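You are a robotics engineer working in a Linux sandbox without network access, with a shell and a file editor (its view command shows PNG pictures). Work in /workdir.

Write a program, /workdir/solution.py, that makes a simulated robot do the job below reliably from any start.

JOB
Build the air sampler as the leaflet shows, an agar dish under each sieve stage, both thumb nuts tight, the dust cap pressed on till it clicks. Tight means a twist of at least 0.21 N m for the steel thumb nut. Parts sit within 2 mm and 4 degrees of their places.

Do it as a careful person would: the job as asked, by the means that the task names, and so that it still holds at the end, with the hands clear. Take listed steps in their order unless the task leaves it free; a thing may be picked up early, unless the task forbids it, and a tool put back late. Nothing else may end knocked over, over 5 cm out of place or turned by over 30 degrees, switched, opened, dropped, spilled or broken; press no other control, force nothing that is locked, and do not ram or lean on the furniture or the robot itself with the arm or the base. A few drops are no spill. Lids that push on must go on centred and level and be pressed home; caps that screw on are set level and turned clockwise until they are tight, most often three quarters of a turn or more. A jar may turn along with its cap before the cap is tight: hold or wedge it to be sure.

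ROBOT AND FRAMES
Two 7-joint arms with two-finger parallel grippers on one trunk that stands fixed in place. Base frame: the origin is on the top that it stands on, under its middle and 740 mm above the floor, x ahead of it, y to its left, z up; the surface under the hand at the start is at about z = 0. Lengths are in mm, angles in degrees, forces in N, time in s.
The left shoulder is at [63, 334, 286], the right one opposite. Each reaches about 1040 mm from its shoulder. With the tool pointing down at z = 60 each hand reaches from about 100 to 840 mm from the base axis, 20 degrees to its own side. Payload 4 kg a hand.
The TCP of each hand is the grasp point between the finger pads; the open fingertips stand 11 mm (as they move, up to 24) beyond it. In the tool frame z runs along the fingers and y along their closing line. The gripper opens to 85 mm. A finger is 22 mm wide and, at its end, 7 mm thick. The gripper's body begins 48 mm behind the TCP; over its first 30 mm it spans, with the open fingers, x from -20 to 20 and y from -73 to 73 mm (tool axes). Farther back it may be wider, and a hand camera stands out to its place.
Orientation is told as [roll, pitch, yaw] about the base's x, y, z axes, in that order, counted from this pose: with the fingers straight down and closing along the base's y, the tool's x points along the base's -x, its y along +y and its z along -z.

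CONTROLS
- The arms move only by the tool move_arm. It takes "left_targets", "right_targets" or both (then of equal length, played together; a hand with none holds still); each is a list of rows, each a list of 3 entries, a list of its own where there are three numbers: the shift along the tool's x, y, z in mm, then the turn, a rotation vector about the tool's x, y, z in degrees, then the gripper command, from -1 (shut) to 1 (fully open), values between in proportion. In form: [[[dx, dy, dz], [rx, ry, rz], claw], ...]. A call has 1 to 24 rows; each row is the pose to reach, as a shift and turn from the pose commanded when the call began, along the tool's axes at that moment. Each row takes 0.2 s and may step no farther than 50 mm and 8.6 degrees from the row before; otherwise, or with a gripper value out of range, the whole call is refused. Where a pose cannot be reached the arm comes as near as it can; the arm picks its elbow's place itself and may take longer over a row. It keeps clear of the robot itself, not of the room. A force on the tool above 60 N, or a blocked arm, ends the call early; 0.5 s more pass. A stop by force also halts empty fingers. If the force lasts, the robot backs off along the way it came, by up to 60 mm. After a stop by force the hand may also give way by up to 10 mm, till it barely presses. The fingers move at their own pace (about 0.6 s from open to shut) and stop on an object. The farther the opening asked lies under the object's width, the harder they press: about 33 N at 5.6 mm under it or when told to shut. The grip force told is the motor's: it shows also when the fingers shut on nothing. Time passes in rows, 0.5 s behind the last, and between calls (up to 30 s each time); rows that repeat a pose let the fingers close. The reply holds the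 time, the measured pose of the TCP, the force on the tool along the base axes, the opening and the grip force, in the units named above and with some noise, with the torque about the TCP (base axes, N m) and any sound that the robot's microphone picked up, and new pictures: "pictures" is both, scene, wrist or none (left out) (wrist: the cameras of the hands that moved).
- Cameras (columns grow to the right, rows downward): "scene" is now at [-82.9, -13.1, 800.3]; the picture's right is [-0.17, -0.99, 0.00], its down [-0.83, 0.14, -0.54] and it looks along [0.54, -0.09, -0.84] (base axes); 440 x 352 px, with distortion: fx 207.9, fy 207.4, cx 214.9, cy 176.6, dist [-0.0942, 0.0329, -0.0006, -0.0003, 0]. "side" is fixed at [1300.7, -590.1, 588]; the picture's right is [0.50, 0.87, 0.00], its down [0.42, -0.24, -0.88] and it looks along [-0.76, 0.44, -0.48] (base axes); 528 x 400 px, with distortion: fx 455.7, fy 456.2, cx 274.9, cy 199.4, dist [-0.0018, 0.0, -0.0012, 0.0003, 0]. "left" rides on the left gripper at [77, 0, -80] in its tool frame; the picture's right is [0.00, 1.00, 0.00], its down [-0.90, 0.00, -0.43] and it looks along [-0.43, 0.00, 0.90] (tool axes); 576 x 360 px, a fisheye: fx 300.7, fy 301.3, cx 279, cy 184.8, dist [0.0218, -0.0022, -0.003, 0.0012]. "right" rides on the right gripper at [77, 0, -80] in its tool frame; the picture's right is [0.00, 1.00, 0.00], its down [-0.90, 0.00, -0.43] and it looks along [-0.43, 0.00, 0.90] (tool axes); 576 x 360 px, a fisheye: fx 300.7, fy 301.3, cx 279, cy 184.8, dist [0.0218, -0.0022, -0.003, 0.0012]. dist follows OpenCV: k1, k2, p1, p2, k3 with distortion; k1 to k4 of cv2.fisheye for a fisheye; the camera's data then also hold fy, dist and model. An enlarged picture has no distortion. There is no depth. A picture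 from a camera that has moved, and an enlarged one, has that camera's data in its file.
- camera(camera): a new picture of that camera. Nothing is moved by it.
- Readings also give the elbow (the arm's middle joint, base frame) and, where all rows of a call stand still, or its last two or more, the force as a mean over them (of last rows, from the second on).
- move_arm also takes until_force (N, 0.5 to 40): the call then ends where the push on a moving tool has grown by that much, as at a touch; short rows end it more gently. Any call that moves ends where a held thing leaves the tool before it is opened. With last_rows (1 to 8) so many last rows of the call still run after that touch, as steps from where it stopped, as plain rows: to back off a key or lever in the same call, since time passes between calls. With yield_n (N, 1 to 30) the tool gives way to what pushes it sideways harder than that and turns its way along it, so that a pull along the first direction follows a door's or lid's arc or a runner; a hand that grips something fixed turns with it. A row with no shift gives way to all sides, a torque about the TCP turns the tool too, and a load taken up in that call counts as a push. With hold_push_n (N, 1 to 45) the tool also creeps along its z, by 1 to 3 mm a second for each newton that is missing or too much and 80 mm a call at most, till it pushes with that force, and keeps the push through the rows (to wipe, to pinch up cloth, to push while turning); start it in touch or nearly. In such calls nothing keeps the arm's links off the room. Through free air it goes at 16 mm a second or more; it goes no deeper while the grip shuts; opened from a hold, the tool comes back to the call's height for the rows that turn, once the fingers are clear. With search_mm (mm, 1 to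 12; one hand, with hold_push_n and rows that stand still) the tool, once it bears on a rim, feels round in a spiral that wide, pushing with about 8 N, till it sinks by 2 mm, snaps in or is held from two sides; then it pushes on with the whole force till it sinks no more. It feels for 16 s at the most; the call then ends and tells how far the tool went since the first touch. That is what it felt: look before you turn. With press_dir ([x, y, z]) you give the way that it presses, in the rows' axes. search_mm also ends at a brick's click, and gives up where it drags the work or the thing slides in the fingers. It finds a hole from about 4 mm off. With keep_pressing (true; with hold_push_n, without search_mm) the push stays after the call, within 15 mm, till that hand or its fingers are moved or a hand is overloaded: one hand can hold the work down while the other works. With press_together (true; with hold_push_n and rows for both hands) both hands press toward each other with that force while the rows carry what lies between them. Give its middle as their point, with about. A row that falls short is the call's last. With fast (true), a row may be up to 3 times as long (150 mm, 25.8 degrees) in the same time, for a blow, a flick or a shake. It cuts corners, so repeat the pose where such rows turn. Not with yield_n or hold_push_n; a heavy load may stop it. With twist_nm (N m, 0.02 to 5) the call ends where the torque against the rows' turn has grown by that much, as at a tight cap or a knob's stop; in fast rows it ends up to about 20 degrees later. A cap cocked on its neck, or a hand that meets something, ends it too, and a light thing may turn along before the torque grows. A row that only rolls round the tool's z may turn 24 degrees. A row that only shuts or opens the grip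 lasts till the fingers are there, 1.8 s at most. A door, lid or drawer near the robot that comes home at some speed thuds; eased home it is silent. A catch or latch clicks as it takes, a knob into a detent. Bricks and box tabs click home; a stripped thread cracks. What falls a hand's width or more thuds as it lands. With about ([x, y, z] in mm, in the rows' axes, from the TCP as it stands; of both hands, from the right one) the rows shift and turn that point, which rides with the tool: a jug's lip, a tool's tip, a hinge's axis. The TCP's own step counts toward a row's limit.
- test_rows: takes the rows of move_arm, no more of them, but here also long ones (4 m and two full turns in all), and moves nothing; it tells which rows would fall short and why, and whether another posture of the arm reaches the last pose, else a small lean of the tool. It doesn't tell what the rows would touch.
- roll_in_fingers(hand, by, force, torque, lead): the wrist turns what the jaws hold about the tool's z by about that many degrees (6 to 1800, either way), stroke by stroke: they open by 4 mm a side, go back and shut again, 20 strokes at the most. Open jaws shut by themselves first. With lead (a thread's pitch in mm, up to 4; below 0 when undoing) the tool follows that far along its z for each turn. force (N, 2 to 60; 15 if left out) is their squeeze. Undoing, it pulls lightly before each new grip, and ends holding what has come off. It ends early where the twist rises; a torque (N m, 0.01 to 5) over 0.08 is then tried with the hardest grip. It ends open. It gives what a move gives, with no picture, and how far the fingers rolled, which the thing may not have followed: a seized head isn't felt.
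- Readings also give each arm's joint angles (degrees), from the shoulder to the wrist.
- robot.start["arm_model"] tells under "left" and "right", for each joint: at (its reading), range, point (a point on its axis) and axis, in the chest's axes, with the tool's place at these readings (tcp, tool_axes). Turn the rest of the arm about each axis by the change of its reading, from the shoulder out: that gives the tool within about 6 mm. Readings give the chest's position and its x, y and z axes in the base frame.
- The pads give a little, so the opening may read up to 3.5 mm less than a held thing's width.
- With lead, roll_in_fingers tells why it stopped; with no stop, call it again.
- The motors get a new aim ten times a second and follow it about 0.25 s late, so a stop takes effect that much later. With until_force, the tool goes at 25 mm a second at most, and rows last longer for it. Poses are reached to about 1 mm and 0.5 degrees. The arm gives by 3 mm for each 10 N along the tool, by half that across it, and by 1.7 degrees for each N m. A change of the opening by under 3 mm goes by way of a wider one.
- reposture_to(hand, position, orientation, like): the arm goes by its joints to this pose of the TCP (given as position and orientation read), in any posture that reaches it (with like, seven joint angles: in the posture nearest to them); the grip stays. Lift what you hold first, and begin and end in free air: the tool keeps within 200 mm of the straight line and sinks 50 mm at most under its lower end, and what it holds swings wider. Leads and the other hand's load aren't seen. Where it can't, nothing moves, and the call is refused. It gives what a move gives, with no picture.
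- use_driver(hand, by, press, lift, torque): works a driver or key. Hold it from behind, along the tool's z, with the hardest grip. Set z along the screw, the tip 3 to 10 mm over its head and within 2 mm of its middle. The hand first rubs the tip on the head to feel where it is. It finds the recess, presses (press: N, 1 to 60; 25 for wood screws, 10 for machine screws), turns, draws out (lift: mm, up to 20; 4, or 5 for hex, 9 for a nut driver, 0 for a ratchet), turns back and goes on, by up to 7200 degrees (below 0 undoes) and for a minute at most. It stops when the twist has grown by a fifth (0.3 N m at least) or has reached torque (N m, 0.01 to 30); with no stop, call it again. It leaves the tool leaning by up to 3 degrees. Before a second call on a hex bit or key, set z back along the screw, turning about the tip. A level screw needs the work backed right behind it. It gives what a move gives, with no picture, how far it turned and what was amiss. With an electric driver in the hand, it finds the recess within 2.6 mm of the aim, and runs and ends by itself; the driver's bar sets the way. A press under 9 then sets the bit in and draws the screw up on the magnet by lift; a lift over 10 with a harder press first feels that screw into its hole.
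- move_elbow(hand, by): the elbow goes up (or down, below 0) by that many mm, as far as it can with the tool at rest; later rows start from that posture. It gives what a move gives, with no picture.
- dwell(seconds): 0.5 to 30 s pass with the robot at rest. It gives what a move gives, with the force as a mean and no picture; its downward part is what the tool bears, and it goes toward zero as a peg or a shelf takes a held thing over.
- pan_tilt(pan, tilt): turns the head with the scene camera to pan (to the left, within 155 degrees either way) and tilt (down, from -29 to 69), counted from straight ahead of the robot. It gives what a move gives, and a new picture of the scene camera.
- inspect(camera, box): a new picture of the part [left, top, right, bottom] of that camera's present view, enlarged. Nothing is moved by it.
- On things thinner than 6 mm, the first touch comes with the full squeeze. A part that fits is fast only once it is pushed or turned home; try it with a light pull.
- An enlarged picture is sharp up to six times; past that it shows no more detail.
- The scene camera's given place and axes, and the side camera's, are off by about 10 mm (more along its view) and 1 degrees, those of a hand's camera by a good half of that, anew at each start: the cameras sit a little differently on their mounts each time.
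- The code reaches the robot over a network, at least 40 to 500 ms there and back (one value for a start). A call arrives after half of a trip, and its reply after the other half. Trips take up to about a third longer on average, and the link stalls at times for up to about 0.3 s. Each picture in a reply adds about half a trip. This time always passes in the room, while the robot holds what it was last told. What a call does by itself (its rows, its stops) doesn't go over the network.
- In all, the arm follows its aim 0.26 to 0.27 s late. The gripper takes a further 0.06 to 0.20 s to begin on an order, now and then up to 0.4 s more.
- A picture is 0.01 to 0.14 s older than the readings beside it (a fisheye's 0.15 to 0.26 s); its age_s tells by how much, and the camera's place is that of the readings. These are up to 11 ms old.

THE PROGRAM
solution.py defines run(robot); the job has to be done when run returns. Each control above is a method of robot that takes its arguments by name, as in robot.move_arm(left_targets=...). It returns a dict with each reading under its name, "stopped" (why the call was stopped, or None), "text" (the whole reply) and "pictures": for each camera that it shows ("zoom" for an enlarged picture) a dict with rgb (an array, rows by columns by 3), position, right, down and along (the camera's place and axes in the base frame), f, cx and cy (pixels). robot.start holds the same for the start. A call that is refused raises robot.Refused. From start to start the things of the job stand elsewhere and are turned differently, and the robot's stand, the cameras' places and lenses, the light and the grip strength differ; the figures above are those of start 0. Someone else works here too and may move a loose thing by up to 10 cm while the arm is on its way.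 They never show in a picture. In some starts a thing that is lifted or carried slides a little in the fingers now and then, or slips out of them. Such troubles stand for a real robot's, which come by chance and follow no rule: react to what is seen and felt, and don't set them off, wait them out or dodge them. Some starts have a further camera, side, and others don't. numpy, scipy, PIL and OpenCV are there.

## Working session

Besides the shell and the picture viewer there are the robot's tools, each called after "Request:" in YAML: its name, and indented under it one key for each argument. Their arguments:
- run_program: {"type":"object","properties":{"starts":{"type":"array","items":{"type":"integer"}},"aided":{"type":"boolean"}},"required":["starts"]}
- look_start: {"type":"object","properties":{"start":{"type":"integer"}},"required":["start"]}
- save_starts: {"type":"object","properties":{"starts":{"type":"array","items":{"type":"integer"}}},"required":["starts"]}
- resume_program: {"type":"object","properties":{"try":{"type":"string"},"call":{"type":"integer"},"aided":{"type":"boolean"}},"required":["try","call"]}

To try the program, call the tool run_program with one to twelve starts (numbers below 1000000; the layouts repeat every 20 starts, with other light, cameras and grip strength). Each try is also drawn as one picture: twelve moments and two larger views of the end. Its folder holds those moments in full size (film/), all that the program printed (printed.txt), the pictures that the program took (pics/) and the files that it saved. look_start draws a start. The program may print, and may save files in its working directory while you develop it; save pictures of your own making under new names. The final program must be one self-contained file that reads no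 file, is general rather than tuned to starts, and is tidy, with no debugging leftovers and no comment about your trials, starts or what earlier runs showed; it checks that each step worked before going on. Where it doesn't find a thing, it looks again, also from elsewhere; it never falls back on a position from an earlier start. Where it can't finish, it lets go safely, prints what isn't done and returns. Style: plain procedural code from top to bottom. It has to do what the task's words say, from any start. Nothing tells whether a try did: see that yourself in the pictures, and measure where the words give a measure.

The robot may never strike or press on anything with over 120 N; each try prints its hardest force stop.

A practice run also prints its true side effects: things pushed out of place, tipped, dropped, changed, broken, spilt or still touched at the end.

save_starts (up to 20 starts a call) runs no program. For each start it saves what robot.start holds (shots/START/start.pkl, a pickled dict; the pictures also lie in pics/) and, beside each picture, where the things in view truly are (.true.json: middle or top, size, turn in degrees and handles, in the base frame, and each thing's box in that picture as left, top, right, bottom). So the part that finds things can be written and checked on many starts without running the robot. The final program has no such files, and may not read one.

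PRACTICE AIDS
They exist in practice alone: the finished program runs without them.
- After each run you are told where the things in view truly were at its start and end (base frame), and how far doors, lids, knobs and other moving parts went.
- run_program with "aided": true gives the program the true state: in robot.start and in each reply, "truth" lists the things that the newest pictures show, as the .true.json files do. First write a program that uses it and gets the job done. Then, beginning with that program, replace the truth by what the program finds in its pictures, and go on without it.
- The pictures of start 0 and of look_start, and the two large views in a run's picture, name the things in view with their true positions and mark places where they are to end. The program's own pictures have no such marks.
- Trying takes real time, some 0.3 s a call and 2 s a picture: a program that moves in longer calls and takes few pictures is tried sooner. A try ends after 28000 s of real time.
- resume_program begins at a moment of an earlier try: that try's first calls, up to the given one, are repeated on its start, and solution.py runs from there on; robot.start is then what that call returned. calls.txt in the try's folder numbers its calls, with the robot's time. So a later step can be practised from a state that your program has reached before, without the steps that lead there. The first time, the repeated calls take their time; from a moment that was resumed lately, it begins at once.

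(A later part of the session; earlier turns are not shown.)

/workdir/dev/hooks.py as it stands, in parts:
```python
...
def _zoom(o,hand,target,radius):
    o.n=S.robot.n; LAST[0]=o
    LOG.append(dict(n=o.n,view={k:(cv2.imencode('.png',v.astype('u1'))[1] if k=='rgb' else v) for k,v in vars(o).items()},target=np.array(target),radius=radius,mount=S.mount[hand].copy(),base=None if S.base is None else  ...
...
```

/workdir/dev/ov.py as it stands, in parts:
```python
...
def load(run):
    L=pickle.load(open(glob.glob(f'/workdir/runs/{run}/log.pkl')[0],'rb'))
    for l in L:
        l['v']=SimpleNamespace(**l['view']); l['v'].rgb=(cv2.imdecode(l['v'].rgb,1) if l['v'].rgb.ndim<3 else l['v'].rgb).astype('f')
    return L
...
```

```bash
cd /workdir && sed -n 1480,1860p solution.py
```

```text
        if certainty(seen) > 0.03:
            flat = seen.place[2] < 2.5 and np.hypot(*seen.place[4:]) < 4
            part.kind, part.place = seen.kind, place_at(*seen.place[:2], yaw=seen.place[3]) if flat else seen.place
            S.parts, S.stray = S.parts + [part], None
            return
    S.stray = None
    search_near(hand, part.place)


# ---------------------------------------------------------------- picking up

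def backed_off(poses, distance):
    return poses - distance * np.concatenate([tool_axes(poses)[..., 2], 0 * poses[..., :2]], -1)


def foot_of(part):
    """Where the part would stand if it were set upright about the height at which the pads take it."""
    taken = (KINDS[part.kind].grip + 6) * UP[:3]
    return placed(taken, part.place) - taken


def askew(part, heading):
    """The angle from a heading to the length of an oblong part."""
    return (KINDS[part.kind].half_length > 0) * wrap(2 * (part.place[3] - heading)) / 2


def grasp_poses(part, headings, lean, skew=0, cramped=False):
    """Poses with the pads on the part's axis and the fingers' lowest corner at its gripping height.

    To right a part, the fingers also keep behind its far side, on which it is to be set down.
    Leaning fingers cannot hold the yoke askew: they go round its end instead, to swing it.
    """
    kind, side = KINDS[part.kind], -1 if lean < 0 else 1
    grip = kind.high_grip if cramped else kind.grip
    poses = np.c_[np.zeros((len(headings), 3)), headings, np.full(len(headings), lean)]
    axes = tool_axes(poses)
    ahead = -side * 11 * max(1 - abs(lean) / 45, 0) ** 2
    if lean == RIGHTING_LEAN:
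        ahead = min(TOPPLED[part.kind].front - 2.5, 11) - 22 * np.cos(np.radians(lean))
    corner = foot_of(part) + grip * UP[:3] + ahead * compass(poses[:, 3])
    if lean and skew:
        corner -= side * 0.7 * kind.half_length * compass(poses[:, 3] + askew(part, poses[:, 3]))
    poses[:, :3] = corner + side * 11 * axes[..., 0] - fingertip(kind.width) * axes[..., 2]
    return poses


def swung(part, pose):
    """Where open fingers round the yoke's end have to go to swing it into their heading."""
    return pose + np.r_[np.sign(pose[4]) * 2.2 * askew(part, pose[3]) * compass(pose[3] + 90), 0.0, 0.0]


def grasps(hand, part, lean, skew=0, cramped=False):
    """Clear grasps of the part with this lean, the roomiest first.

    Skew turns the fingers off the yoke's length. A cramped grasp takes the part high up, with little room to spare.
    """
    kind, things = KINDS[part.kind], obstacles(hand, [part], other_parked=True)
    headings = np.arange(0.0, 360, 5 if cramped else 10)
    if kind.half_length:
        headings = part.place[3] + np.unique([0] if lean == RIGHTING_LEAN else [skew, -skew, 180 + skew, 180 - skew])
    width = kind.width / np.cos(np.radians(skew)) + 22 * np.tan(np.radians(skew))
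    found = []
    for pose in grasp_poses(part, headings, lean, skew, cramped):
        way = np.array([backed_off(pose, distance) for distance in (0, 20, 45, 80, LOOK_BACK)] + [pose + 45 * UP])
        if lean and skew:
            way = np.vstack([way + share * (swung(part, pose) - pose) for share in (0, 0.33, 0.67, 1)])
        arm = posture(hand, way)
        if not arm.good.all():
            continue
        for spare in (8, 5) if cramped else (16, 8):
            gap = min(clearance(hand, way, width + spare, things).min(), clearance(hand, way[4:5], 85.0, things)[0])
            if gap > (0.5 if cramped else 4):
                found.append(SimpleNamespace(hand=hand, pose=pose, opening=width + spare, skew=skew, cramped=cramped,
                                             merit=min(gap, 25) + spare - 0.06 * arm.turned[0] * (not cramped)))
                break
    return sorted(found, key=lambda grasp: -grasp.merit)


def spoilt(grasp):
    """Whether much the same grasp has failed twice."""
    return sum(other.hand == grasp.hand and other.pose[4] == grasp.pose[4]
               and abs(wrap(other.pose[3] - grasp.pose[3])) < 28
               and np.linalg.norm(other.pose[:3] - grasp.pose[:3]) < 15 for other in S.failed_grasps) > 1


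def grasp_choices(part):
    """Grasps by preference: one that rights a toppled part, upright by the building hand, else the least leaning."""
    skews = (0, 15, 30, 42) if part.kind == "yoke" else (0,)
    options = list(product(HANDS, (0, 8, -8, 16, -16, 24, -24, 32, -32, 40, 48, 55), skews, (False, True)))
    if part.kind in TOPPLED and on_bench(part):
        options += [(hand, RIGHTING_LEAN, 0, False) for hand in HANDS]

    def effort(option):
        hand, lean, skew, cramped = option
        awkward = -20 if lean == RIGHTING_LEAN else abs(lean) + skew + 100 * cramped
        return awkward + (0 if hand == S.builder else 10 if outer_side_open(hand) else 200)

    for hand, lean, skew, cramped in sorted(options, key=effort):
        yield from [grasp for grasp in grasps(hand, part, lean, skew, cramped) if not spoilt(grasp)][:3]


def approach(part):
    """Brings a hand to where it looks down its fingers at the part, and gives the grasp."""
    for grasp in islice(grasp_choices(part), 9):
        if grasp.hand not in S.calibration:
            search(grasp.hand)
        use(grasp.hand)
        try:
            travel(grasp.hand, backed_off(grasp.pose, LOOK_BACK), 85.0)
            return grasp
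        except Blocked:
            continue
    if doubtful(part):
        forget(part)
    S.failed_grasps.clear()
    raise Setback(f"the {part.name} cannot be reached")


def close_up(hand, kind, place):
    size = KINDS[kind]
    return zoom(hand, place[:3] + size.height / 2 * UP[:3], max(size.radius, size.half_length, size.height / 2) + 14)


def wrong_side_up(view, kind, place):
    """Whether a close picture shows the part the other way up than its kind says."""
    if kind == "upturned dish":
        return not name_by_looks(view, kind, place)
    upturned, margin = "upturned " + kind, support(view, kind, place) - KINDS[kind].least
    if upturned not in kinds_sought() or not name_by_looks(view, upturned, place):
        return False
    rival = support(view, upturned, fit(view, upturned, place, 2.5)) - KINDS[upturned].least
    return margin < (max(rival, 0.0) if kind == "dish" else rival)


def locate(hand, part, reach):
    """Measures the part's place in a close picture. Tells whether it is within reach of where it was thought."""
    view = close_up(hand, part.kind, part.place)
    place = fit(view, part.kind, part.place, reach, turn=4.0 * (KINDS[part.kind].half_length > 0))
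    least = CLEAR_SUPPORT - 0.07 * on_bench(part) - 0.05 * (part.kind in TOPPLED)
    found = support(view, part.kind, place) > least and not wrong_side_up(view, part.kind, place)
    if found:
        part.place = place
    return found


def miss(hand, part):
    """Looks round for a part that is not where it was. A surely seen one that stands nowhere near may have toppled."""
    forget(part)
    if standing(part):
        search_near(hand, part.place)
    if not standing(part) or part.name in missing() and not doubtful(part):
        lose_track(part)
    raise Setback(f"the {part.name} is not where it was")


def straddle(part):
    """Lowers the open fingers round the part, and gives the grasp."""
    grasp, kind = approach(part), KINDS[part.kind]
    hand, heading, lean = grasp.hand, grasp.pose[3], grasp.pose[4]
    if standing(part):
        take_stock(hand, part.place, 125)
    if not known(part) or not standing(part) and not locate(hand, part, 12):
        miss(hand, part)
    choices = [choice for choice in grasps(hand, part, lean, grasp.skew, grasp.cramped)
               if abs(wrap(choice.pose[3] - heading)) < 25]
    if not choices or KINDS[part.kind] is not kind:
        raise Setback(f"the {part.name} needs another grasp")
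    grasp, skew = choices[0], askew(part, choices[0].pose[3])
    S.failed_grasps.append(grasp)
    for distance in (40 if part.kind == "cone" else 34, LOOK_BACK):
        glide(hand, backed_off(grasp.pose, distance), grasp.opening)
        if locate(hand, part, 12 if lying(part.kind) else 6):
            break
    else:
        miss(hand, part)
    heading = grasp.pose[3] + askew(part, grasp.pose[3]) - skew
    grasp.pose = grasp_poses(part, [heading], lean, grasp.skew, grasp.cramped)[0]
    settle(hand, backed_off(grasp.pose, kind.height - kind.grip + 6), 1.2)
    if feel_along(hand, grasp.pose, 7.0, 3.0):
        raise Setback(f"the fingers met something on the way to the {part.name}")
    return grasp


def swing_round(grasp, part):
    """Pushes the straddled end of the yoke aside, and looks how it lies then."""
    if feel_along(grasp.hand, swung(part, grasp.pose), 7.0):
        raise Setback(f"the {part.name} does not swing freely")
    glide(grasp.hand, backed_off(S.aim[grasp.hand], LOOK_BACK), speed=20.0)
    take_stock(grasp.hand, part.place, 125)


def pick_up(part):
    """Takes the part up and gives the grasp by which it is held."""
    grasp = straddle(part)
    for _ in range(3):
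        if grasp.skew and grasp.pose[4]:
            swing_round(grasp, part)
            grasp = straddle(part)
    hand, pose, kind = grasp.hand, grasp.pose, KINDS[part.kind]
    width = set_fingers(hand, 0.0)[hand + "_gripper_width"]
    if not -4 < width - kind.width < (12 if grasp.skew else 2):
        if not on_bench(part):
            lose_track(part)
        raise Setback(f"the fingers closed to {width:.0f} mm on the {part.name}")
    hold_as_placed(hand, part, place_at(*foot_of(part), part.place[3] if lying(part.kind) else pose[3]))
    S.held[hand].origin[1] = 0.0
    S.failed_grasps.clear()
    forget(part)
    glide(hand, pose + 30 * UP, speed=12.0)
    return grasp


# ---------------------------------------------------------------- putting down

def look_at_load(hand):
    """Measures how the part sits between the fingers. It counts as slid or tipped only if that fits clearly better."""
    kind, expected = S.held[hand].part.kind, held_place(hand)
    view, turn = close_up(hand, kind, expected), 3.0 * (kind in OBLONGS)
    tip = tipping(kind, measured(hand)[1][:, 1])
    place = fit(view, kind, expected, 2.5, turn=turn)
    place = better_of(view, kind, place, fit(view, kind, expected - 2 * ALONG_Z, 6.0, 6.0, turn / 3))
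    if support(view, kind, place) < CLEAR_SUPPORT + 0.1:
        place = better_of(view, kind, place, fit(view, kind, expected - 2 * ALONG_Z, 5.0, 6.0, tip=tip))
    hold_as_placed(hand, S.held[hand].part, place)


def better_of(view, kind, plain, other):
    return other if support(view, kind, other) > support(view, kind, plain) + 0.04 else plain


def carry_pose(held, spot, heading):
    """The pose that holds the part upright with its underside at the spot."""
    upright = held.axes[:, 2]
    lean = max(np.degrees(np.arctan2(upright[0], -upright[2])), LEAST_LEAN)
    pose = np.r_[0.0, 0.0, 0.0, heading, lean if abs(lean) > 1.0 else 0.0]
    pose[:3] = spot[:3] - tool_axes(pose) @ held.origin
    return pose


def tip_forward(held):
    """Has a toppled part carried, and so set down, a quarter turn nearer to upright."""
    lie = TOPPLED[held.part.kind]
    held.part.kind, held.origin, held.axes = lie.righted, held.origin + held.axes @ lie.origin, held.axes @ lie.axes
    if lie.righted in TOPPLED:
        held.axes = held.axes @ TOPPLED[lie.righted].axes.T
        held.origin = held.origin - held.axes @ TOPPLED[lie.righted].origin


def release(hand, z):
    """Lets go of the part, which stands at this height, and lifts the fingers off it."""
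    part, place = S.held[hand].part, held_place(hand)
    part.place, S.held[hand] = place_at(*place[:2], z, place[3]), None
    S.parts.append(part)
    set_fingers(hand, S.reading[hand + "_gripper_width"] + 14)
    take_aim_from_reading(hand)
    glide(hand, S.aim[hand] + 38 * UP, speed=15.0)


def free_spots(hand):
    """Free spots on the bench for the held part, with headings, where it can be righted or else be taken upright."""
    held, things = S.held[hand], obstacles(hand)
    kind, opening = KINDS[held.part.kind], S.reading[hand + "_gripper_width"] + 14
    takers, leans = ({S.builder, hand}, (RIGHTING_LEAN, 0)) if held.part.kind in TOPPLED else ({S.builder}, (0,))
    spots = lattice((-100, -600, 0), (900, 600, 0), 25)[:, :3]
    spots = spots[overhang(spots) == 0]
    room = distances(spots + 5 * UP[:3], things).min(1) - max(kind.radius, kind.half_length)
    costs = (0.15 * np.abs(np.linalg.norm(spots - SHOULDER[S.builder] * [1, 1, 0], axis=1) - 430)
             + 0.03 * np.linalg.norm(spots - S.aim[hand][:3], axis=1) - np.minimum(room, 55))
    spots = [spots[i] for i in np.argsort(costs) if room[i] > 8]
    for lean in leans:
        offered = []
        for spot, turn in product(spots, (0, 30, -30, 60, -60, 90, -90, 120, -120)):
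            if len(offered) == 5 or any(np.linalg.norm(spot - other) < 60 for other in offered):
                continue
            pose = carry_pose(held, spot, bearing(spot - SHOULDER[hand]) + turn)
            way, yaw = np.array([pose, pose + 60 * UP]), bearing(tool_axes(pose) @ held.axes[:, 0])
            there = SimpleNamespace(kind=held.part.kind, place=place_at(*spot, yaw))
            if (posture(hand, way).good.all() and clearance(hand, way, opening, things, held).min() > 10
                    and any(grasps(taker, there, lean) for taker in takers)):
                offered.append(spot)
                yield spot, pose[3]


def set_aside(hand):
    """Puts the held part down on a free piece of bench or, with no way to one, on what is right below it."""
    for spot, heading in free_spots(hand):
        try:
            travel(hand, carry_pose(S.held[hand], spot + 16 * UP[:3], heading))
        except Blocked:
            continue
        feel_along(hand, carry_pose(S.held[hand], spot - 8 * UP[:3], heading), 3.0, 2.0)
        release(hand, 0.0)
        return
    part = S.held[hand].part
    feel_along(hand, S.aim[hand] - (held_place(hand)[2] + 8) * UP, 3.0, 2.0)
    release(hand, held_place(hand)[2])
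    lose_track(part)
    raise Setback(f"there is no free spot for the {part.name}")


# ---------------------------------------------------------------- building

def building_headings(hand):
    """The headings in which the hand fits down between the tie rods, the easiest first."""
    headings = S.base[3] + np.array([40.0, -40.0, 140.0, -140.0])
    arms = [posture(hand, np.array([np.r_[S.base[:2], z, heading, 0] for z in (50, 150, 250)])) for heading in headings]
    return [headings[i] for i in np.argsort([arm.turned[0] for arm in arms]) if arms[i].good.all()]


def fitted(kind):
    return [part for part in S.parts if part.fitted and part.kind == kind]


def seat_for(kind):
    """Where the next part of this kind belongs, how far above that it first meets something, and the hand's heading."""
    hand, stages = S.builder, fitted("stage")
    below = stages[-1].place if stages else S.base
    heading = building_headings(hand)[0]
    if kind in ("dish", "stage", "cone"):
        centre = below[:2] + np.clip(S.base[:2] - below[:2], -0.5, 0.5)
        return np.r_[centre, SEAT_Z + STAGE_PITCH * len(stages)], 5.0 if kind == "dish" else 13.0, heading
    cone = fitted("cone")[0]
    along = min((S.base[3], S.base[3] + 180), key=lambda turn: posture(hand, np.r_[S.base[:2], 190, turn, 0]).turned)
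    if kind == "yoke":
        return np.r_[(cone.place[:2] + S.base[:2]) / 2, COLLAR_Z], 26.0, along
    if kind == "nut":
        rod = rod_places()[len(fitted("nut"))]
        return np.r_[rod[:2], NUT_Z], 9.0, bearing(rod - SHOULDER[hand]) + 100
    return np.r_[cone.place[:2], cone.place[2] + KINDS["cone"].height - 12], 12.0, heading


def in_place(part):
    """Whether the part sits level in its place; a nut or the cap need only rest there, to be turned or pressed home."""
    if part.kind in TOPPLED:
        return False
    kind, (seat, entry, heading) = KINDS[part.kind], seat_for(part.kind)
    above = part.place[2] - seat[2] - (entry if part.kind in ("nut", "cap") else 0)
    return (np.linalg.norm(part.place[:2] - seat[:2]) < 2.5 and part.place[2] > seat[2] - 2.5 and above < 1.5
            and abs(askew(part, heading)) < 4 and kind.radius * np.radians(np.hypot(*part.place[4:])) < 1.3)


def ease_off(hand):
    """Takes the push off what the hand bears on: the arm gives by 0.3 mm for each newton."""
    take_aim_from_reading(hand)
    for _ in range(3):
        push = S.reading[hand + "_contact_force"][2]
        if abs(push) > 3.0:
            follow(hand, [S.aim[hand] + 0.3 * push * UP] * 2)
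            take_aim_from_reading(hand)


def line_up(hand, seat, entry, heading):
    """Holds the part just over where it first meets something, and gives the pose that has it on its seat."""
    look_at_load(hand)
    pose = carry_pose(S.held[hand], seat, heading)
    settle(hand, pose + (entry + 2.5) * UP)
    return pose


def lower_onto(hand, seat, pose):
    """Lowers the held part onto its seat, feeling round for it if need be. Tells whether it got there.

    The yoke may bind on the studs while it is held, and slides home once it is let go.
    """
    push = np.clip(0.4 * S.reading[hand + "_gripper_force"], 5.0, 9.0)
    feel_along(hand, pose - 6 * UP, push, 1.0)
    bound = S.held[hand].part.kind == "yoke"
    if held_place(hand)[2] - seat[2] > (4.0 if bound else 1.3):
        follow(hand, [S.aim[hand]] * 4, hold_push_n=push, search_mm=4.0)
    home = held_place(hand)[2] - seat[2] < (8.0 if bound else 1.3)
    ease_off(hand)
    return home


def turned_clockwise(pose, angles):
    return pose - np.asarray(angles, float)[..., None] * [0.0, 0.0, 0.0, 1.0, 0.0]


def start_thread(hand, seat, pose):
    """Sets the held nut on its stud and turns it under a light push. Tells whether it then holds against a pull."""
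    if not feel_along(hand, pose + 3 * UP, 4.0, 0.7):
```

```bash
cd /workdir && sed -n 1860,2112p solution.py; tail -45 runs/047_start353/calls.txt; ls runs/047_start353/pics | tail -16
```

```text
    if not feel_along(hand, pose + 3 * UP, 4.0, 0.7):
        return False
    for half in np.split(turned_clockwise(S.aim[hand], np.linspace(7.5, 210, 28)), 2):
        if follow(hand, half, hold_push_n=4.0, twist_nm=0.15)["stopped"]:
            break
    ease_off(hand)
    holds = feel_along(hand, S.aim[hand] + 11 * UP, 4.0, 0.5)
    ease_off(hand)
    return holds


def press_on(hand, seat, pose):
    """Presses the held cap onto the inlet, no harder than the grip bears. Tells whether it went down on it."""
    S.clicked = False
    feel_along(hand, pose - 9 * UP, 17.0, 1.2)
    home = held_place(hand)[2] - seat[2] < 1.5
    ease_off(hand)
    return home


def put_in_place(hand):
    """Fits the held part, lets go of it, and looks whether it sits where it should."""
    part = S.held[hand].part
    seat, entry, heading = seat_for(part.kind)
    fit_on = {"nut": start_thread, "cap": press_on}.get(part.kind, lower_onto)
    for _ in range(3):
        travel(hand, carry_pose(S.held[hand], seat + (entry + 12) * UP[:3], heading))
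        if fit_on(hand, seat, line_up(hand, seat, entry, heading)):
            break
        glide(hand, S.aim[hand] + (seat[2] + entry + 12 - held_place(hand)[2]) * UP, speed=8.0)
    else:
        raise Setback(f"the {part.name} does not go into its place")
    if part.kind == "nut":
        release(hand, held_place(hand)[2])
    else:
        release(hand, seat[2])
        if not (locate(hand, part, 4) and in_place(part)):
            lose_track(part)
            raise Setback(f"the {part.name} is not in its place")
    part.fitted = True


def choose(name):
    """The loose part of this name to take next: a surely seen one near the base that has given no trouble."""
    if name not in [part.name for part in loose_parts()]:
        search_everywhere(name)
    parts = [part for part in loose_parts() if part.name == name]
    if not parts:
        raise Hopeless(f"no {name} is to be seen")
    return min(parts, key=lambda part: np.linalg.norm(part.place[:2] - S.base[:2]) + 200 * part.failures
               + 600 * doubtful(part) + 5000 * standing(part))


def room_to_grasp(part):
    grasp = next(grasp_choices(part), None)
    return 0.0 if grasp is None else grasp.merit if grasp.cramped else np.inf


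def hemmed_in(part):
    """Whether the part would be harder to grasp once the yoke is fitted."""
    parts, now = S.parts, room_to_grasp(part)
    yoke = SimpleNamespace(kind="yoke", place=S.base + COLLAR_Z * ALONG_Z, fitted=True)
    S.parts = [other for other in parts if other.kind != "yoke"] + [yoke]
    later = room_to_grasp(part)
    S.parts = parts
    return later < now


def make_room():
    for part in loose_parts():
        if part.kind in ("nut", "cap") and part.failures < 2 and hemmed_in(part):
            part.failures += 1
            set_aside(pick_up(part).hand)


def fetch_and_fit(name):
    """Takes a part to its place. One that is toppled, or awkward for the building hand, is first put right."""
    part = choose(name)
    part.failures += 1
    if in_place(part):
        part.fitted = True
        return
    for _ in range(7):
        level = standing(part)
        grasp = pick_up(part)
        if level and grasp.hand == S.builder and grasp.pose[4] == 0 and not grasp.cramped:
            put_in_place(grasp.hand)
            return
        if grasp.pose[4] == RIGHTING_LEAN:
            tip_forward(S.held[grasp.hand])
        set_aside(grasp.hand)
    raise Setback(f"the {name} cannot be taken upright")


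def press_top(hand, part, force):
    """Presses on a fitted part with the shut fingers, and notes how high it stands."""
    reach = KINDS[part.kind].height + fingertip(0.0)
    top = np.r_[part.place[:2], part.place[2] + reach, bearing(part.place[:3] - SHOULDER[hand]), 0.0]
    travel(hand, top + 20 * UP)
    set_fingers(hand, 0.0)
    if not feel_along(hand, top - 18 * UP, force, 1.2):
        raise Setback(f"the {part.name} is not where it was fitted")
    ease_off(hand)
    part.place[2] = measured(hand)[0][2] - reach
    glide(hand, S.aim[hand] + 25 * UP, speed=10.0)


def tighten(hand, pose):
    """Turns the nut between the fingers on in small steps, and gives the greatest twist that it bore."""
    twist = 0.0
    for angle in np.arange(3.0, 61, 3):
        twist = max(twist, follow(hand, [turned_clockwise(pose, angle)] * 2)[hand + "_torque"][2])
        if twist > FIRM_TWIST:
            break
    return twist


def screw_home(index):
    """Runs a nut down its stud stroke by stroke, tightens it, and feels whether it sits on the yoke.

    Fingers that slip on the knurl before the twist is firm still take the nut a little farther with each stroke.
    """
    hand, nut, rod = S.builder, fitted("nut")[index], rod_places()[index]
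    low = SimpleNamespace(kind="nut", place=place_at(*rod[:2], NUT_Z + 1.5))
    pose, opening = grasp_poses(low, [bearing(rod - SHOULDER[hand]) + 75], 0)[0], KINDS["nut"].width + 11
    travel(hand, pose + 30 * UP, opening)
    settle(hand, pose + 22 * UP, 0.8)
    if feel_along(hand, pose, 7.0, 3.0):
        raise Setback("the fingers met something on the way to the nut")
    twists, seated = [0.0], nut.place[2] < NUT_Z + 1.5
    for stroke in range(30):
        glide(hand, pose)
        if abs(set_fingers(hand, 0.0)[hand + "_gripper_width"] - KINDS["nut"].width) > 4:
            raise Setback("the nut is not between the fingers")
        if seated:
            twists.append(tighten(hand, pose))
            seated = twists[-1] > SEATED_TWIST
        else:
            reply = follow(hand, turned_clockwise(pose, np.linspace(0, 150, 21)), twist_nm=SEATED_TWIST)
            seated = bool(reply["stopped"]) or stroke > 14
        set_fingers(hand, opening)
        if max(twists) > FIRM_TWIST or sum(twist > TIGHT_TWIST for twist in twists) >= 5:
            break
    glide(hand, S.aim[hand] + 32 * UP, speed=12.0)
    press_top(hand, nut, 3.0)
    if max(twists) <= TIGHT_TWIST or nut.place[2] > NUT_Z + 1.5:
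        raise Setback("the nut is not tight on the yoke")
    print(f"nut {index + 1} is tight: it bears {max(twists):.2f} N m")


def press_home():
    """Presses harder on the cap if it has not clicked yet."""
    if not S.clicked:
        press_top(S.builder, fitted("cap")[0], 35.0)
    if not S.clicked:
        raise Setback("the cap has not clicked")
    print("the cap has clicked")


# ---------------------------------------------------------------- recovering

def withdraw(hand):
    """Frees the hand from whatever its fingers stand round or on."""
    take_aim_from_reading(hand)
    if clearance(hand, S.aim[hand][None], 85.0, obstacles(hand))[0] < 15:
        if S.held[hand] is None:
            set_fingers(hand, max(S.opening[hand], S.reading[hand + "_gripper_width"] + 10))
        glide(hand, backed_off(S.aim[hand], 45), speed=10.0)


def recover():
    """After a setback: frees the hands, puts down what they hold, and finds what has fallen."""
    for hand in HANDS:
        withdraw(hand)
        if wound_up(hand):
            unwind(hand)
        if S.held[hand] is not None:
            set_aside(hand)
    if S.stray is not None:
        find_stray()


def persist(step, *arguments, attempts=12):
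    """Carries out a step, starting afresh after each setback."""
    for attempt in range(attempts):
        try:
            if attempt:
                recover()
            return step(*arguments)
        except (Setback, S.robot.Refused) as setback:
            print(setback)
    raise Hopeless("too many setbacks")


# ---------------------------------------------------------------- the job

def begin(robot):
    S.robot, S.reading = robot, dict(robot.start)
    S.lens = robot.start["pictures"]
    S.aim, S.aim_axes, S.rests, S.opening = {}, {}, {}, {hand: 85.0 for hand in HANDS}
    S.held, S.stray, S.fallen, S.failed_grasps, S.clicked = {hand: None for hand in HANDS}, None, [], [], False
    S.mount, S.calibration = {camera: np.zeros(7) for camera in (*HANDS, "scene")}, {}
    S.base, S.leaflet, S.parts, S.bench = None, None, [], [(0.0, 0.0)]
    for hand in HANDS:
        take_aim_from_reading(hand)


def raise_arms():
    for hand in HANDS:
        reposture(hand, rest_pose(hand))


def choose_builder():
    able = [hand for hand in HANDS if building_headings(hand)]
    if not able:
        raise Setback("neither hand reaches the base")
    S.builder = min(able, key=lambda hand: abs(np.linalg.norm(S.base[:2] - SHOULDER[hand][:2]) - 430)
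                    + 300 * (not outer_side_open(hand)))
    S.bench += [S.base[:2], S.leaflet[:2]]


def prepare():
    """Finds the leaflet, the base and the parts, and calibrates the building hand's camera."""
    for step in (raise_arms, find_leaflet, find_base, choose_builder):
        persist(step, attempts=2)
    for step in (use, calibrate, calibrate_close_up, look_closer_at_leaflet):
        persist(step, S.builder, attempts=3)
    search_everywhere()


def clear_hands():
    recover()
    for hand in HANDS:
        park(hand)


def run(robot):
    begin(robot)
    work = [(f"fit the {name}", fetch_and_fit, name) for name in STEPS[:-1]]
    work.insert(STEPS.index("yoke"), ("move what the yoke would hem in", make_room))
    work += [(f"tighten nut {index + 1}", screw_home, index) for index in (0, 1, 0)]
    work += [("fit the cap", fetch_and_fit, "cap"), ("press the cap till it clicks", press_home)]
    try:
        prepare()
        while work:
            persist(*work[0][1:])
            work.pop(0)
    except Hopeless as reason:
        print(f"Not done ({reason}):", ", ".join(step[0] for step in work))
    try:
        persist(clear_hands, attempts=3)
    except Hopeless:
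        print("Not done: park the hands")
553 1336.0 s inspect
554 1343.0 s move_arm
555 1343.0 s inspect
556 1346.2 s move_arm
557 1346.2 s inspect
558 1347.5 s move_arm
559 1350.3 s move_arm
560 1351.9 s move_arm
561 1353.4 s move_arm
562 1367.2 s move_arm
563 1368.4 s move_arm
564 1369.9 s move_arm
565 1371.3 s move_arm
566 1373.3 s move_arm
567 1376.8 s move_arm
568 1380.2 s move_arm
569 1381.7 s move_elbow
570 1381.7 s inspect
571 1385.2 s move_arm
572 1388.4 s move_arm
573 1388.5 s inspect
574 1395.3 s move_arm
575 1395.4 s inspect
576 1398.3 s move_arm
577 1398.4 s inspect
578 1399.7 s move_arm
579 1402.5 s move_arm
580 1404.1 s move_arm
581 1405.6 s move_arm
582 1416.6 s move_arm
583 1417.8 s move_arm
584 1419.3 s move_arm
585 1420.5 s move_arm
586 1422.5 s move_arm
587 1426.2 s move_arm
588 1429.5 s move_arm
589 1429.6 s inspect
590 1433.1 s move_arm
591 1436.3 s move_arm
592 1436.3 s inspect
593 1443.8 s move_arm
594 1445.2 s move_elbow
595 1448.4 s move_arm
596 1451.6 s move_arm
597 1452.5 s move_elbow
613_zoom.json
613_zoom.png
615_zoom.json
615_zoom.png
629_zoom.json
629_zoom.png
632_zoom.json
632_zoom.png
634_zoom.json
634_zoom.png
636_zoom.json
636_zoom.png
648_zoom.json
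648_zoom.png
651_zoom.json
651_zoom.png
```

```bash
cd /workdir && ls dev dev/tmp | head -120; cat dev/build.sh; cat dev/t_5.py 2>/dev/null || cat dev/src/t_5.py; cat dev/tmp/edit.py; for n in 629 632 634 636; do python3 -c "
import json;d=json.load(open('runs/047_start353/pics/${n}_zoom.json'));print({k:d[k] for k in d if k in ('position','along','down')})"; done; ls shots | head -30
```

```text
dev:
__pycache__
build.sh
e_det.py
e_leaf.py
ev.sh
ev2.sh
fake.py
grip.py
hooks.py
lm.py
m_left.png
m_right.png
m_scene.png
m_side.png
meas.py
meas2.py
meas3.py
meas4.py
mm.py
mont.py
ov.py
rect.py
sh.sh
sol.py
src
t_1.py
t_10.py
t_11.py
t_12.py
t_13.py
t_14.py
t_15.py
t_16.py
t_2.py
t_3.py
t_4.py
t_5.py
t_6.py
t_7.py
t_8.py
t_9.py
t_survey.py
tmp
top.py
tr.py
x004.npy
x004b.npy
xlib.py

dev/tmp:
R.npy
ba.py
before_wrap.py
c1.py
c2.py
c3.py
c4.py
calls.py
clean_1.py
clean_2.py
clean_3.py
col.pkl
cp.py
dbg.py
dishes.pkl
e1.py
e2.py
e3.py
e4.py
e40.py
e41.py
e42.py
e43.py
e44.py
e45.py
e46.py
e47.py
e5.py
e6.py
e7.py
e8.py
ed1.py
ed2.py
ed3.py
ed4.py
ed5.py
ed6.py
edit.py
m245.png
names.py
q1.py
q10.py
q11.py
q12.py
q13.py
q14.py
q15.py
q16.py
q2.py
q3.py
q4.py
q5.py
q6.pkl
q6.py
q7.py
q8.py
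q9.py
seated.pkl
show1.py
show2.py
sol_v2.py
src_v1
src_v2
src_v3
src_v4
src_v5
u1.py
u2.py
u3.py
#!/bin/bash
cd /workdir; cat dev/src/*.py > dev/sol.py; cat dev/sol.py ${1:+dev/hooks.py dev/$1} > solution.py; python3 -m py_compile solution.py && wc -l dev/sol.py; python3 -m pyflakes dev/sol.py 2>/dev/null
_run=run
def run(robot):
    try: _run(Spy(robot))
    except Exception: traceback.print_exc(file=__import__('sys').stdout)
    say('END'); dump()
def sub(f,a,b,n=1):
    f='/workdir/dev/src/'+f; s=open(f).read(); assert s.count(a)>=1,(f,a); open(f,'w').write(s.replace(a,b,n))

H,G,M,V,K,N,B,R=[n+'.py' for n in('10_head','20_geom','30_move','40_see','50_stock','60_handle','70_build','90_run')]
{'position': [242.6, -285.0, 275.3], 'down': [0.8339, 0.4877, -0.258], 'along': [-0.2219, -0.1317, -0.9661]}
{'position': [306.6, -330.8, 191.1], 'down': [-0.7597, 0.0007, 0.6503], 'along': [-0.6503, 0.0009, -0.7597]}
{'position': [290.6, -331.9, 192.2], 'down': [-0.7494, 0.0014, 0.6621], 'along': [-0.6621, 0.0015, -0.7494]}
{'position': [268.1, -331.6, 113.1], 'down': [-0.7491, 0.0013, 0.6625], 'along': [-0.6625, 0.0017, -0.7491]}
0
1
10
11
12
13
14
15
16
17
18
19
2
3
4
5
6
7
8
9
```

```bash
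cd /workdir && cat dev/fake.py; cat dev/hooks.py; ls shots/13 shots/13/pics; python3 -c "
import json,glob
for f in glob.glob('shots/13/pics/*.true.json'):
    d=json.load(open(f))
    print(f)
    for t in (d if isinstance(d,list) else d.get('things',d)):
        if 'leaf' in str(t) or 'base' in str(t): print(t)
"
```

```text
"a kinematic stand-in for the robot, to test planning offline"
import sys,pickle,numpy as np
from scipy.spatial.transform import Rotation as Rot
R0=np.diag([-1.,1,-1])
class Fake:
    class Refused(Exception): pass
    def __init__(s,i):
        s.start=pickle.load(open(f'/workdir/shots/{i}/start.pkl','rb')); s.r={k:v for k,v in s.start.items() if k!='pictures'}
        s.P={h:(np.array(s.r[h+'_position']),Rot.from_euler('xyz',s.r[h+'_orientation'],degrees=True).as_matrix()@R0) for h in('left','right')}; s.calls=0
    def out(s):
        s.calls+=1
        for h,(p,R) in s.P.items(): s.r[h+'_position']=list(p); s.r[h+'_orientation']=list(Rot.from_matrix(R@R0).as_euler('xyz',degrees=True))
        return dict(s.r,stopped=None)
    def reposture_to(s,hand,position,orientation,like):
        s.P[hand]=(np.array(position),Rot.from_euler('xyz',orientation,degrees=True).as_matrix()@R0); return s.out()
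    def move_arm(s,left_targets=None,right_targets=None,**k):
        h='left' if left_targets else 'right'; rows=left_targets or right_targets; p,R=s.P[h]; assert 1<=len(rows)<=24
        a,b=np.zeros(3),np.zeros(3)
        for d,w,c in rows:
            assert np.linalg.norm(np.array(d)-a)<=50,(d,a); assert (Rot.from_rotvec(b,degrees=True).inv()*Rot.from_rotvec(w,degrees=True)).magnitude()<=np.radians(8.6),(w,b); assert -1<=c<=1; a,b=np.array(d),np.array(w)
        s.P[h]=(p+R@a,R@Rot.from_rotvec(b,degrees=True).as_matrix()); s.r['time_s']+=.2*len(rows)+.7; s.r[h+'_gripper_width']=(c+1)*42.5+7; return s.out()
    def inspect(s,camera,box): return dict(pictures=dict(zoom=dict(s.start['pictures'][camera])))


# ---- development hooks
import pickle,time,traceback,functools,os
np.set_printoptions(suppress=True,linewidth=220,precision=2)
LOG=[]; CALLS=[]; cv2.setNumThreads(1)
class Spy:
    def __init__(s,r): s.r=r; s.start=r.start; s.Refused=r.Refused; s.n=0; s.truth=[]; s.drop_in=None
    def __getattr__(s,k):
        f=getattr(s.r,k)
        def g(**a):
            cut=False
            if k=='move_arm' and s.drop_in is not None:
                key=[x for x in a if 'targets' in x][0]; rows=a[key]
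                if s.drop_in<len(rows):
                    rows=(rows+[rows[-1]]*5)[:min(24,s.drop_in+5)]; a[key]=[[r[0],r[1],min(1,r[2]+.45) if i>=s.drop_in else r[2]] for i,r in enumerate(rows)]; cut=True; s.drop_in=None
                else: s.drop_in-=len(rows)
            o=f(**a); s.n+=1
            if cut: o['stopped']='EMULATED: the held thing left the tool'
            CALLS.append((s.n,k,a,{x:y for x,y in o.items() if x not in('pictures','text','truth')}))
            if o.get('truth'): s.truth=o['truth']; watch(s)
            if k in('roll_in_fingers','move_elbow','dwell') or o.get('stopped') or any(x in a for x in('until_force','hold_push_n','twist_nm')) or o.get('heard'):
                h=a.get('hand') or ('left' if 'left_targets' in a else 'right')
                extra={x:y for x,y in o.items() if not x.startswith(('left','right','chest','head','stopped')) and x not in('pictures','text','truth','time_s','stopped')}
                print(f"   #{s.n} t{o.get('time_s')} {k}",{x:y for x,y in a.items() if 'targets' not in x},'stop:',(o.get('stopped') or '')[:75],'p',o.get(h+'_position'),'F',o.get(h+'_contact_force'),'T',o.get(h+'_torque'),'w',o.get(h+'_gripper_width'),extra or '')
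            return o
        return g
SEEN={}
def watch(s):
    if not hasattr(S,'held'): return
    for t in s.truth:
        c=np.array(t['centre']); L=SEEN.setdefault(t['name'],[]); many=5 if 'dish' in t['name'] else 2 if 'nut' in t['name'] else 1
        if any(np.linalg.norm(c-a)<2.5 and abs(t.get('tilt',0)-b)<4 for a,b in L): continue
        if any(S.held[h] is not None and np.linalg.norm(measured(h)[0]-c)<60 for h in HANDS): continue
        near_base=S.base is not None and np.linalg.norm(c[:2]-S.base[:2])<70 and t.get('tilt',0)<3
        mine=any(np.linalg.norm(p.place[:2]-c[:2])<6 for p in S.parts) and t.get('tilt',0)<3
        rest=abs(c[2]-t["size"][2]/2)<1.6 or t.get("tilt",0)>5
        if len(L)>=many and not mine and rest: print(f'   #{s.n} TRUTH NEW',t['name'],t['centre'],'tilt',t.get('tilt'))
        L.append((c,t.get('tilt',0)))
def true_near(kind,p):
    T=[t for t in S.robot.truth if upright_kind(kind) in t['name']]
    if not T: return None
    t=min(T,key=lambda t:np.linalg.norm(np.array(t['centre'])-p[:3])); return np.r_[np.array(t['centre'])-[0,0,KINDS[kind].height/2]-p[:3],wrap(2*(t['yaw']-p[3]))/2 if kind=='yoke' else t.get('tilt',0)]
def hook(name,after):
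    f=globals()[name]
    @functools.wraps(f)
    def g(*a,**k):
        o=f(*a,**k)
        try: after(o,*a,**k)
        except Exception as e: print('HOOK FAILED',name,repr(e))
        return o
    globals()[name]=g
def say(*a): print(f"#{S.robot.n} t{S.reading['time_s']:.0f}",*a)
def _zoom(o,hand,target,radius):
    o.n=S.robot.n; LAST[0]=o
    LOG.append(dict(n=o.n,view={k:(cv2.imencode('.png',v.astype('u1'))[1] if k=='rgb' else v) for k,v in vars(o).items()},target=np.array(target),radius=radius,mount=S.mount[hand].copy(),base=None if S.base is None else S.base.copy(),why=traceback.extract_stack()[-3].name,truth=S.robot.truth))
LAST=[None]
hook('zoom',_zoom)
hook('find_leaflet',lambda o:say('leaflet',S.leaflet[[0,1,3]]))
hook('look_closer_at_leaflet',lambda o,h:say('leaflet',S.leaflet[[0,1,3]]))
hook('find_base',lambda o:say('base',S.base[:4]))
hook('calibrate',lambda o,h:say('calib',h,len(S.calibration[h]),S.mount[h],S.base[:4]))
hook('calibrate_close_up',lambda o,h:say('calib2',h,len(S.calibration[h]),S.mount[h],S.base[:4]))
hook('take_stock',lambda o,h,c,r:say('stock',h,c[:2].round(),r,len(S.parts),'missing',missing() if r>130 else ''))
hook('approach',lambda o,p:say('APPROACH',p.name,p.kind*(p.kind in TOPPLED),o.hand,o.pose.round(),'open',round(o.opening),'skew',o.skew,'CRAMPED'*o.cramped,'merit',round(o.merit,1)))
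def _loc(o,h,p,r):
    LOG[-1].update(kind=p.kind,place=p.place.copy(),ok=o); say('locate',p.name,o,p.place[:4],'sup',round(support(LAST[0],p.kind,p.place),2),'true-',true_near(p.kind,p.place))
hook('locate',_loc)
def _load(o,h):
    hd=S.held[h]; pl=held_place(h); LOG[-1].update(kind=hd.part.kind,place=pl); say('load',hd.origin,'up',np.degrees(hd.axes[:2,2]),'sup',round(support(LAST[0],hd.part.kind,pl),2),'true-',true_near(hd.part.kind,pl))
hook('look_at_load',_load)
hook('pick_up',lambda o,p:say('picked',S.held[o.hand].origin,'w',S.reading[o.hand+'_gripper_width'],'f',S.reading[o.hand+'_gripper_force']))
hook('settle',lambda o,h,p,*a:say('settle err',np.r_[(measured_pose(h)-p)[:3],wrap((measured_pose(h)-p)[3:])]))
hook('start_thread',lambda o,h,seat,*a:say('thread',o,'off',(held_place(h)[:3]-seat)))
hook('press_on',lambda o,h,seat,*a:say('pressed',o,S.clicked,'off',(held_place(h)[:3]-seat)))
hook('press_top',lambda o,h,p,f:say('top',p.name,p.place[:3],'clicked',S.clicked))
hook('fetch_and_fit',lambda o,n:checkpoint(n))
hook('prepare',lambda o:checkpoint('prepared'))
_recover=recover
def recover():
    if S.base is not None: checkpoint('RECOVER')
    _recover()
hook('lower_onto',lambda o,h,seat,*a:say('lowered',o,'off',(held_place(h)[:3]-seat),'seat',seat))
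def checkpoint(tag):
    d={k:v for k,v in vars(S).items() if k!='robot'}
    d['calibration']={h:[] for h in d['calibration']}
    pickle.dump((d,S.robot.n),open(f'cp_{S.robot.n}.pkl','wb')); say('CHECKPOINT',tag)
def restore(robot,run,n):
    d,k=pickle.load(open(f'/workdir/runs/{run}/cp_{n}.pkl','rb')); S.fallen=[]; S.failed_grasps=[]; vars(S).update(d); S.robot=Spy(robot); S.robot.n=k; note(robot.start); [take_aim_from_reading(h) for h in HANDS]
def dump():
    import resource
    pickle.dump(LOG,open('log.pkl','wb')); pickle.dump(CALLS,open('calls.pkl','wb')); print('cpu',round(time.process_time()),'rss',resource.getrusage(resource.RUSAGE_SELF).ru_maxrss//1024,' '*2000)
def _fallen(o,views,part,kind):
    say('FALLEN',part.name,'guess',part.place[:3].round(),kind,'found',o.place,'score',round(o.score,2),'margin',round(certainty(o),2),'true-',None if o.place is None else true_near(kind,o.place))
hook('fallen_in',_fallen)
hook('tighten',lambda o,h,p:say('TIGHTEN',round(o,2),'turned',wrap(p[3]-S.aim[h][3]).round(),'grip',S.reading[h+'_gripper_force'],'el',np.linalg.norm(posture(h,p).elbow-S.reading[h+'_elbow']).round()))
hook('reposture',lambda o,h,p:S.base is not None and say('UNFLIP',h,p.round(),S.reading[h+'_joint angles']))
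hook('tip_forward',lambda o,h:say('TIP',h.part.kind,h.origin))
hook('release',lambda o,h,z:S.parts[-1].place[2]<1 and say('RELEASED',S.parts[-1].kind,S.parts[-1].place[:4],S.aim[h].round()))
shots/13:
pics
start.pkl

shots/13/pics:
000_left.json
000_left.png
000_left.true.json
000_right.json
000_right.png
000_right.true.json
000_scene.json
000_scene.png
000_scene.true.json
000_side.json
000_side.png
000_side.true.json
shots/13/pics/000_side.true.json
shots/13/pics/000_scene.true.json
shots/13/pics/000_right.true.json
shots/13/pics/000_left.true.json
```

```bash
cd /workdir && for d in runs/*; do n=${d##*start}; if [ $((n%20)) = 13 ]; then echo $d; grep -hE "leaflet|calib2|APPROACH orange" $d/printed.txt | head -6; fi; done 2>/dev/null; grep -l "Fake" dev/*.py dev/tmp/*.py
```

```text
runs/007_start13
runs/017_start33
#7 t23 leaflet [-120. -168.  105.]
#38 t127 calib2 left 10 [-2.05  1.77  5.13 -0.13 -0.08  0.12 -0.15] [ 185.07 -149.95    0.04   90.05]
#38 t127 leaflet [-120. -168.  105.]
#389 t1127 APPROACH orange left [ 164. -353.   27.   20.  -16.] open 70 skew 0 merit 18.1
#401 t1162 APPROACH orange left [ 199. -325.   24.  320.    0.] open 70 skew 0 merit 22.3
#417 t1203 APPROACH orange left [ 185. -150.   75.  300.    0.] open 70 skew 0 merit 22.7
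runs/018_start53
#4 t18 leaflet [-114.  -162.   102.5]
#35 t125 calib2 left 9 [ 0.3  -3.31 -2.73 -0.12  0.04 -0.26 -0.18] [ 185.43 -149.65   -0.     90.11]
#35 t125 leaflet [-114.  -162.   102.5]
runs/028_start53
#4 t18 leaflet [-114.  -162.   102.5]
#35 t122 calib2 left 9 [ 0.36 -3.19 -2.83 -0.11  0.03 -0.26 -0.16] [ 185.4  -149.63   -0.     90.1 ]
#35 t122 leaflet [-114.  -162.   102.5]
runs/028_start73
#4 t18 leaflet [-120.  -186.   102.5]
#35 t119 calib2 left 10 [ 2.42  3.09 -5.45  0.16  0.52 -0.12 -0.11] [ 185.37 -150.32    0.03   90.07]
#35 t119 leaflet [-120.  -186.   102.5]
#265 t716 APPROACH orange left [ 165. -354.   27.   10.  -16.] open 70 skew 0  merit 20.7
#278 t758 APPROACH orange left [326.  -0.  24. 310.   0.] open 70 skew 0  merit 40.9
runs/029_start53
runs/032_start113
#4 t17 leaflet [-102.  -156.   102.5]
#35 t114 calib2 left 10 [ 2.42  1.89  3.06 -0.09 -0.11  0.23 -0.41] [ 184.42 -150.4     0.04   89.84]
#35 t114 leaflet [-102.  -156.   102.5]
#270 t745 APPROACH orange  left [ 161. -355.   27.   10.  -16.] open 70 skew 0  merit 17.2
#288 t820 APPROACH orange  left [ 187. -283.   30.   60.    0.] open 62 skew 0 CRAMPED merit 12.8
#296 t844 APPROACH orange  left [ 188. -282.   30.   60.    0.] open 62 skew 0 CRAMPED merit 12.9
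runs/032_start133
#4 t18 leaflet [-126.  -168.   102.5]
#35 t126 calib2 left 10 [ 0.69 -6.79  4.92  0.85 -0.92 -0.36 -0.24] [ 185.69 -150.19    0.04   89.93]
#35 t126 leaflet [-126.  -168.   102.5]
#282 t876 APPROACH orange  left [ 166. -354.   27.   10.  -16.] open 70 skew 0  merit 21.6
#295 t931 APPROACH orange  left [325.   1.  24. 310.   0.] open 70 skew 0  merit 40.9
runs/034_start153
runs/035_start173
#4 t17 leaflet [-108.  -174.   102.5]
#35 t102 calib2 left 10 [-0.39 -4.4  -0.57  0.27 -0.02 -0.17 -0.19] [ 184.7  -150.4     0.03   89.92]
#35 t102 leaflet [-108.  -174.   102.5]
#338 t783 APPROACH orange  left [ 164. -354.   27.   10.  -16.] open 70 skew 0  merit 19.8
#351 t813 APPROACH orange  left [325.  -0.  24. 310.   0.] open 70 skew 0  merit 40.9
runs/041_start193
#4 t18 leaflet [-126. -156.  105.]
#38 t124 calib2 left 10 [  1.45  -4.82 -10.37   0.41  -0.15  -0.16  -0.17] [ 185.17 -149.76    0.03   90.13]
#38 t124 leaflet [-126. -156.  105.]
#314 t835 APPROACH orange  left [ 164. -353.   27.   10.  -16.] open 70 skew 0  merit 19.6
#327 t872 APPROACH orange  left [326.  -0.  24. 300.   0.] open 70 skew 0  merit 40.5
runs/042_start213
#4 t17 leaflet [-126.  -180.   102.5]
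#38 t116 calib2 left 10 [-0.52 -0.51 -1.    0.53  0.1   0.51 -0.2 ] [ 184.85 -150.36    0.03   90.01]
#38 t116 leaflet [-126.  -180.   102.5]
#301 t738 APPROACH orange  left [ 164. -354.   27.   10.  -16.] open 70 skew 0  merit 19.8
#316 t780 APPROACH orange  left [324.  -0.  24. 310.   0.] open 70 skew 0  merit 40.7
runs/042_start233
#4 t17 leaflet [-126.  -174.   102.5]
#41 t117 calib2 left 10 [-3.35 -2.8  -1.43  0.33  0.63  0.22 -0.23] [ 185.86 -149.62    0.03   90.05]
#41 t117 leaflet [-126.  -174.   102.5]
#343 t803 APPROACH orange  left [ 166. -353.   27.   10.  -16.] open 70 skew 0  merit 21.4
#357 t840 APPROACH orange  left [324.  -0.  24. 300.   0.] open 70 skew 0  merit 40.5
runs/044_start253
#4 t17 leaflet [-120.  -168.   102.5]
#41 t116 calib2 left 10 [ 1.8  -1.28 -4.75  0.2  -0.02  0.05  0.02] [ 185.12 -150.33    0.05   90.07]
#41 t116 leaflet [-120.  -168.   102.5]
#357 t831 APPROACH orange  left [ 164. -354.   27.   10.  -16.] open 70 skew 0  merit 19.8
#371 t866 APPROACH orange  left [325.   2.  24. 310.   0.] open 70 skew 0  merit 40.9
runs/046_start293
runs/047_start353
dev/fake.py
dev/tmp/dbg.py
```

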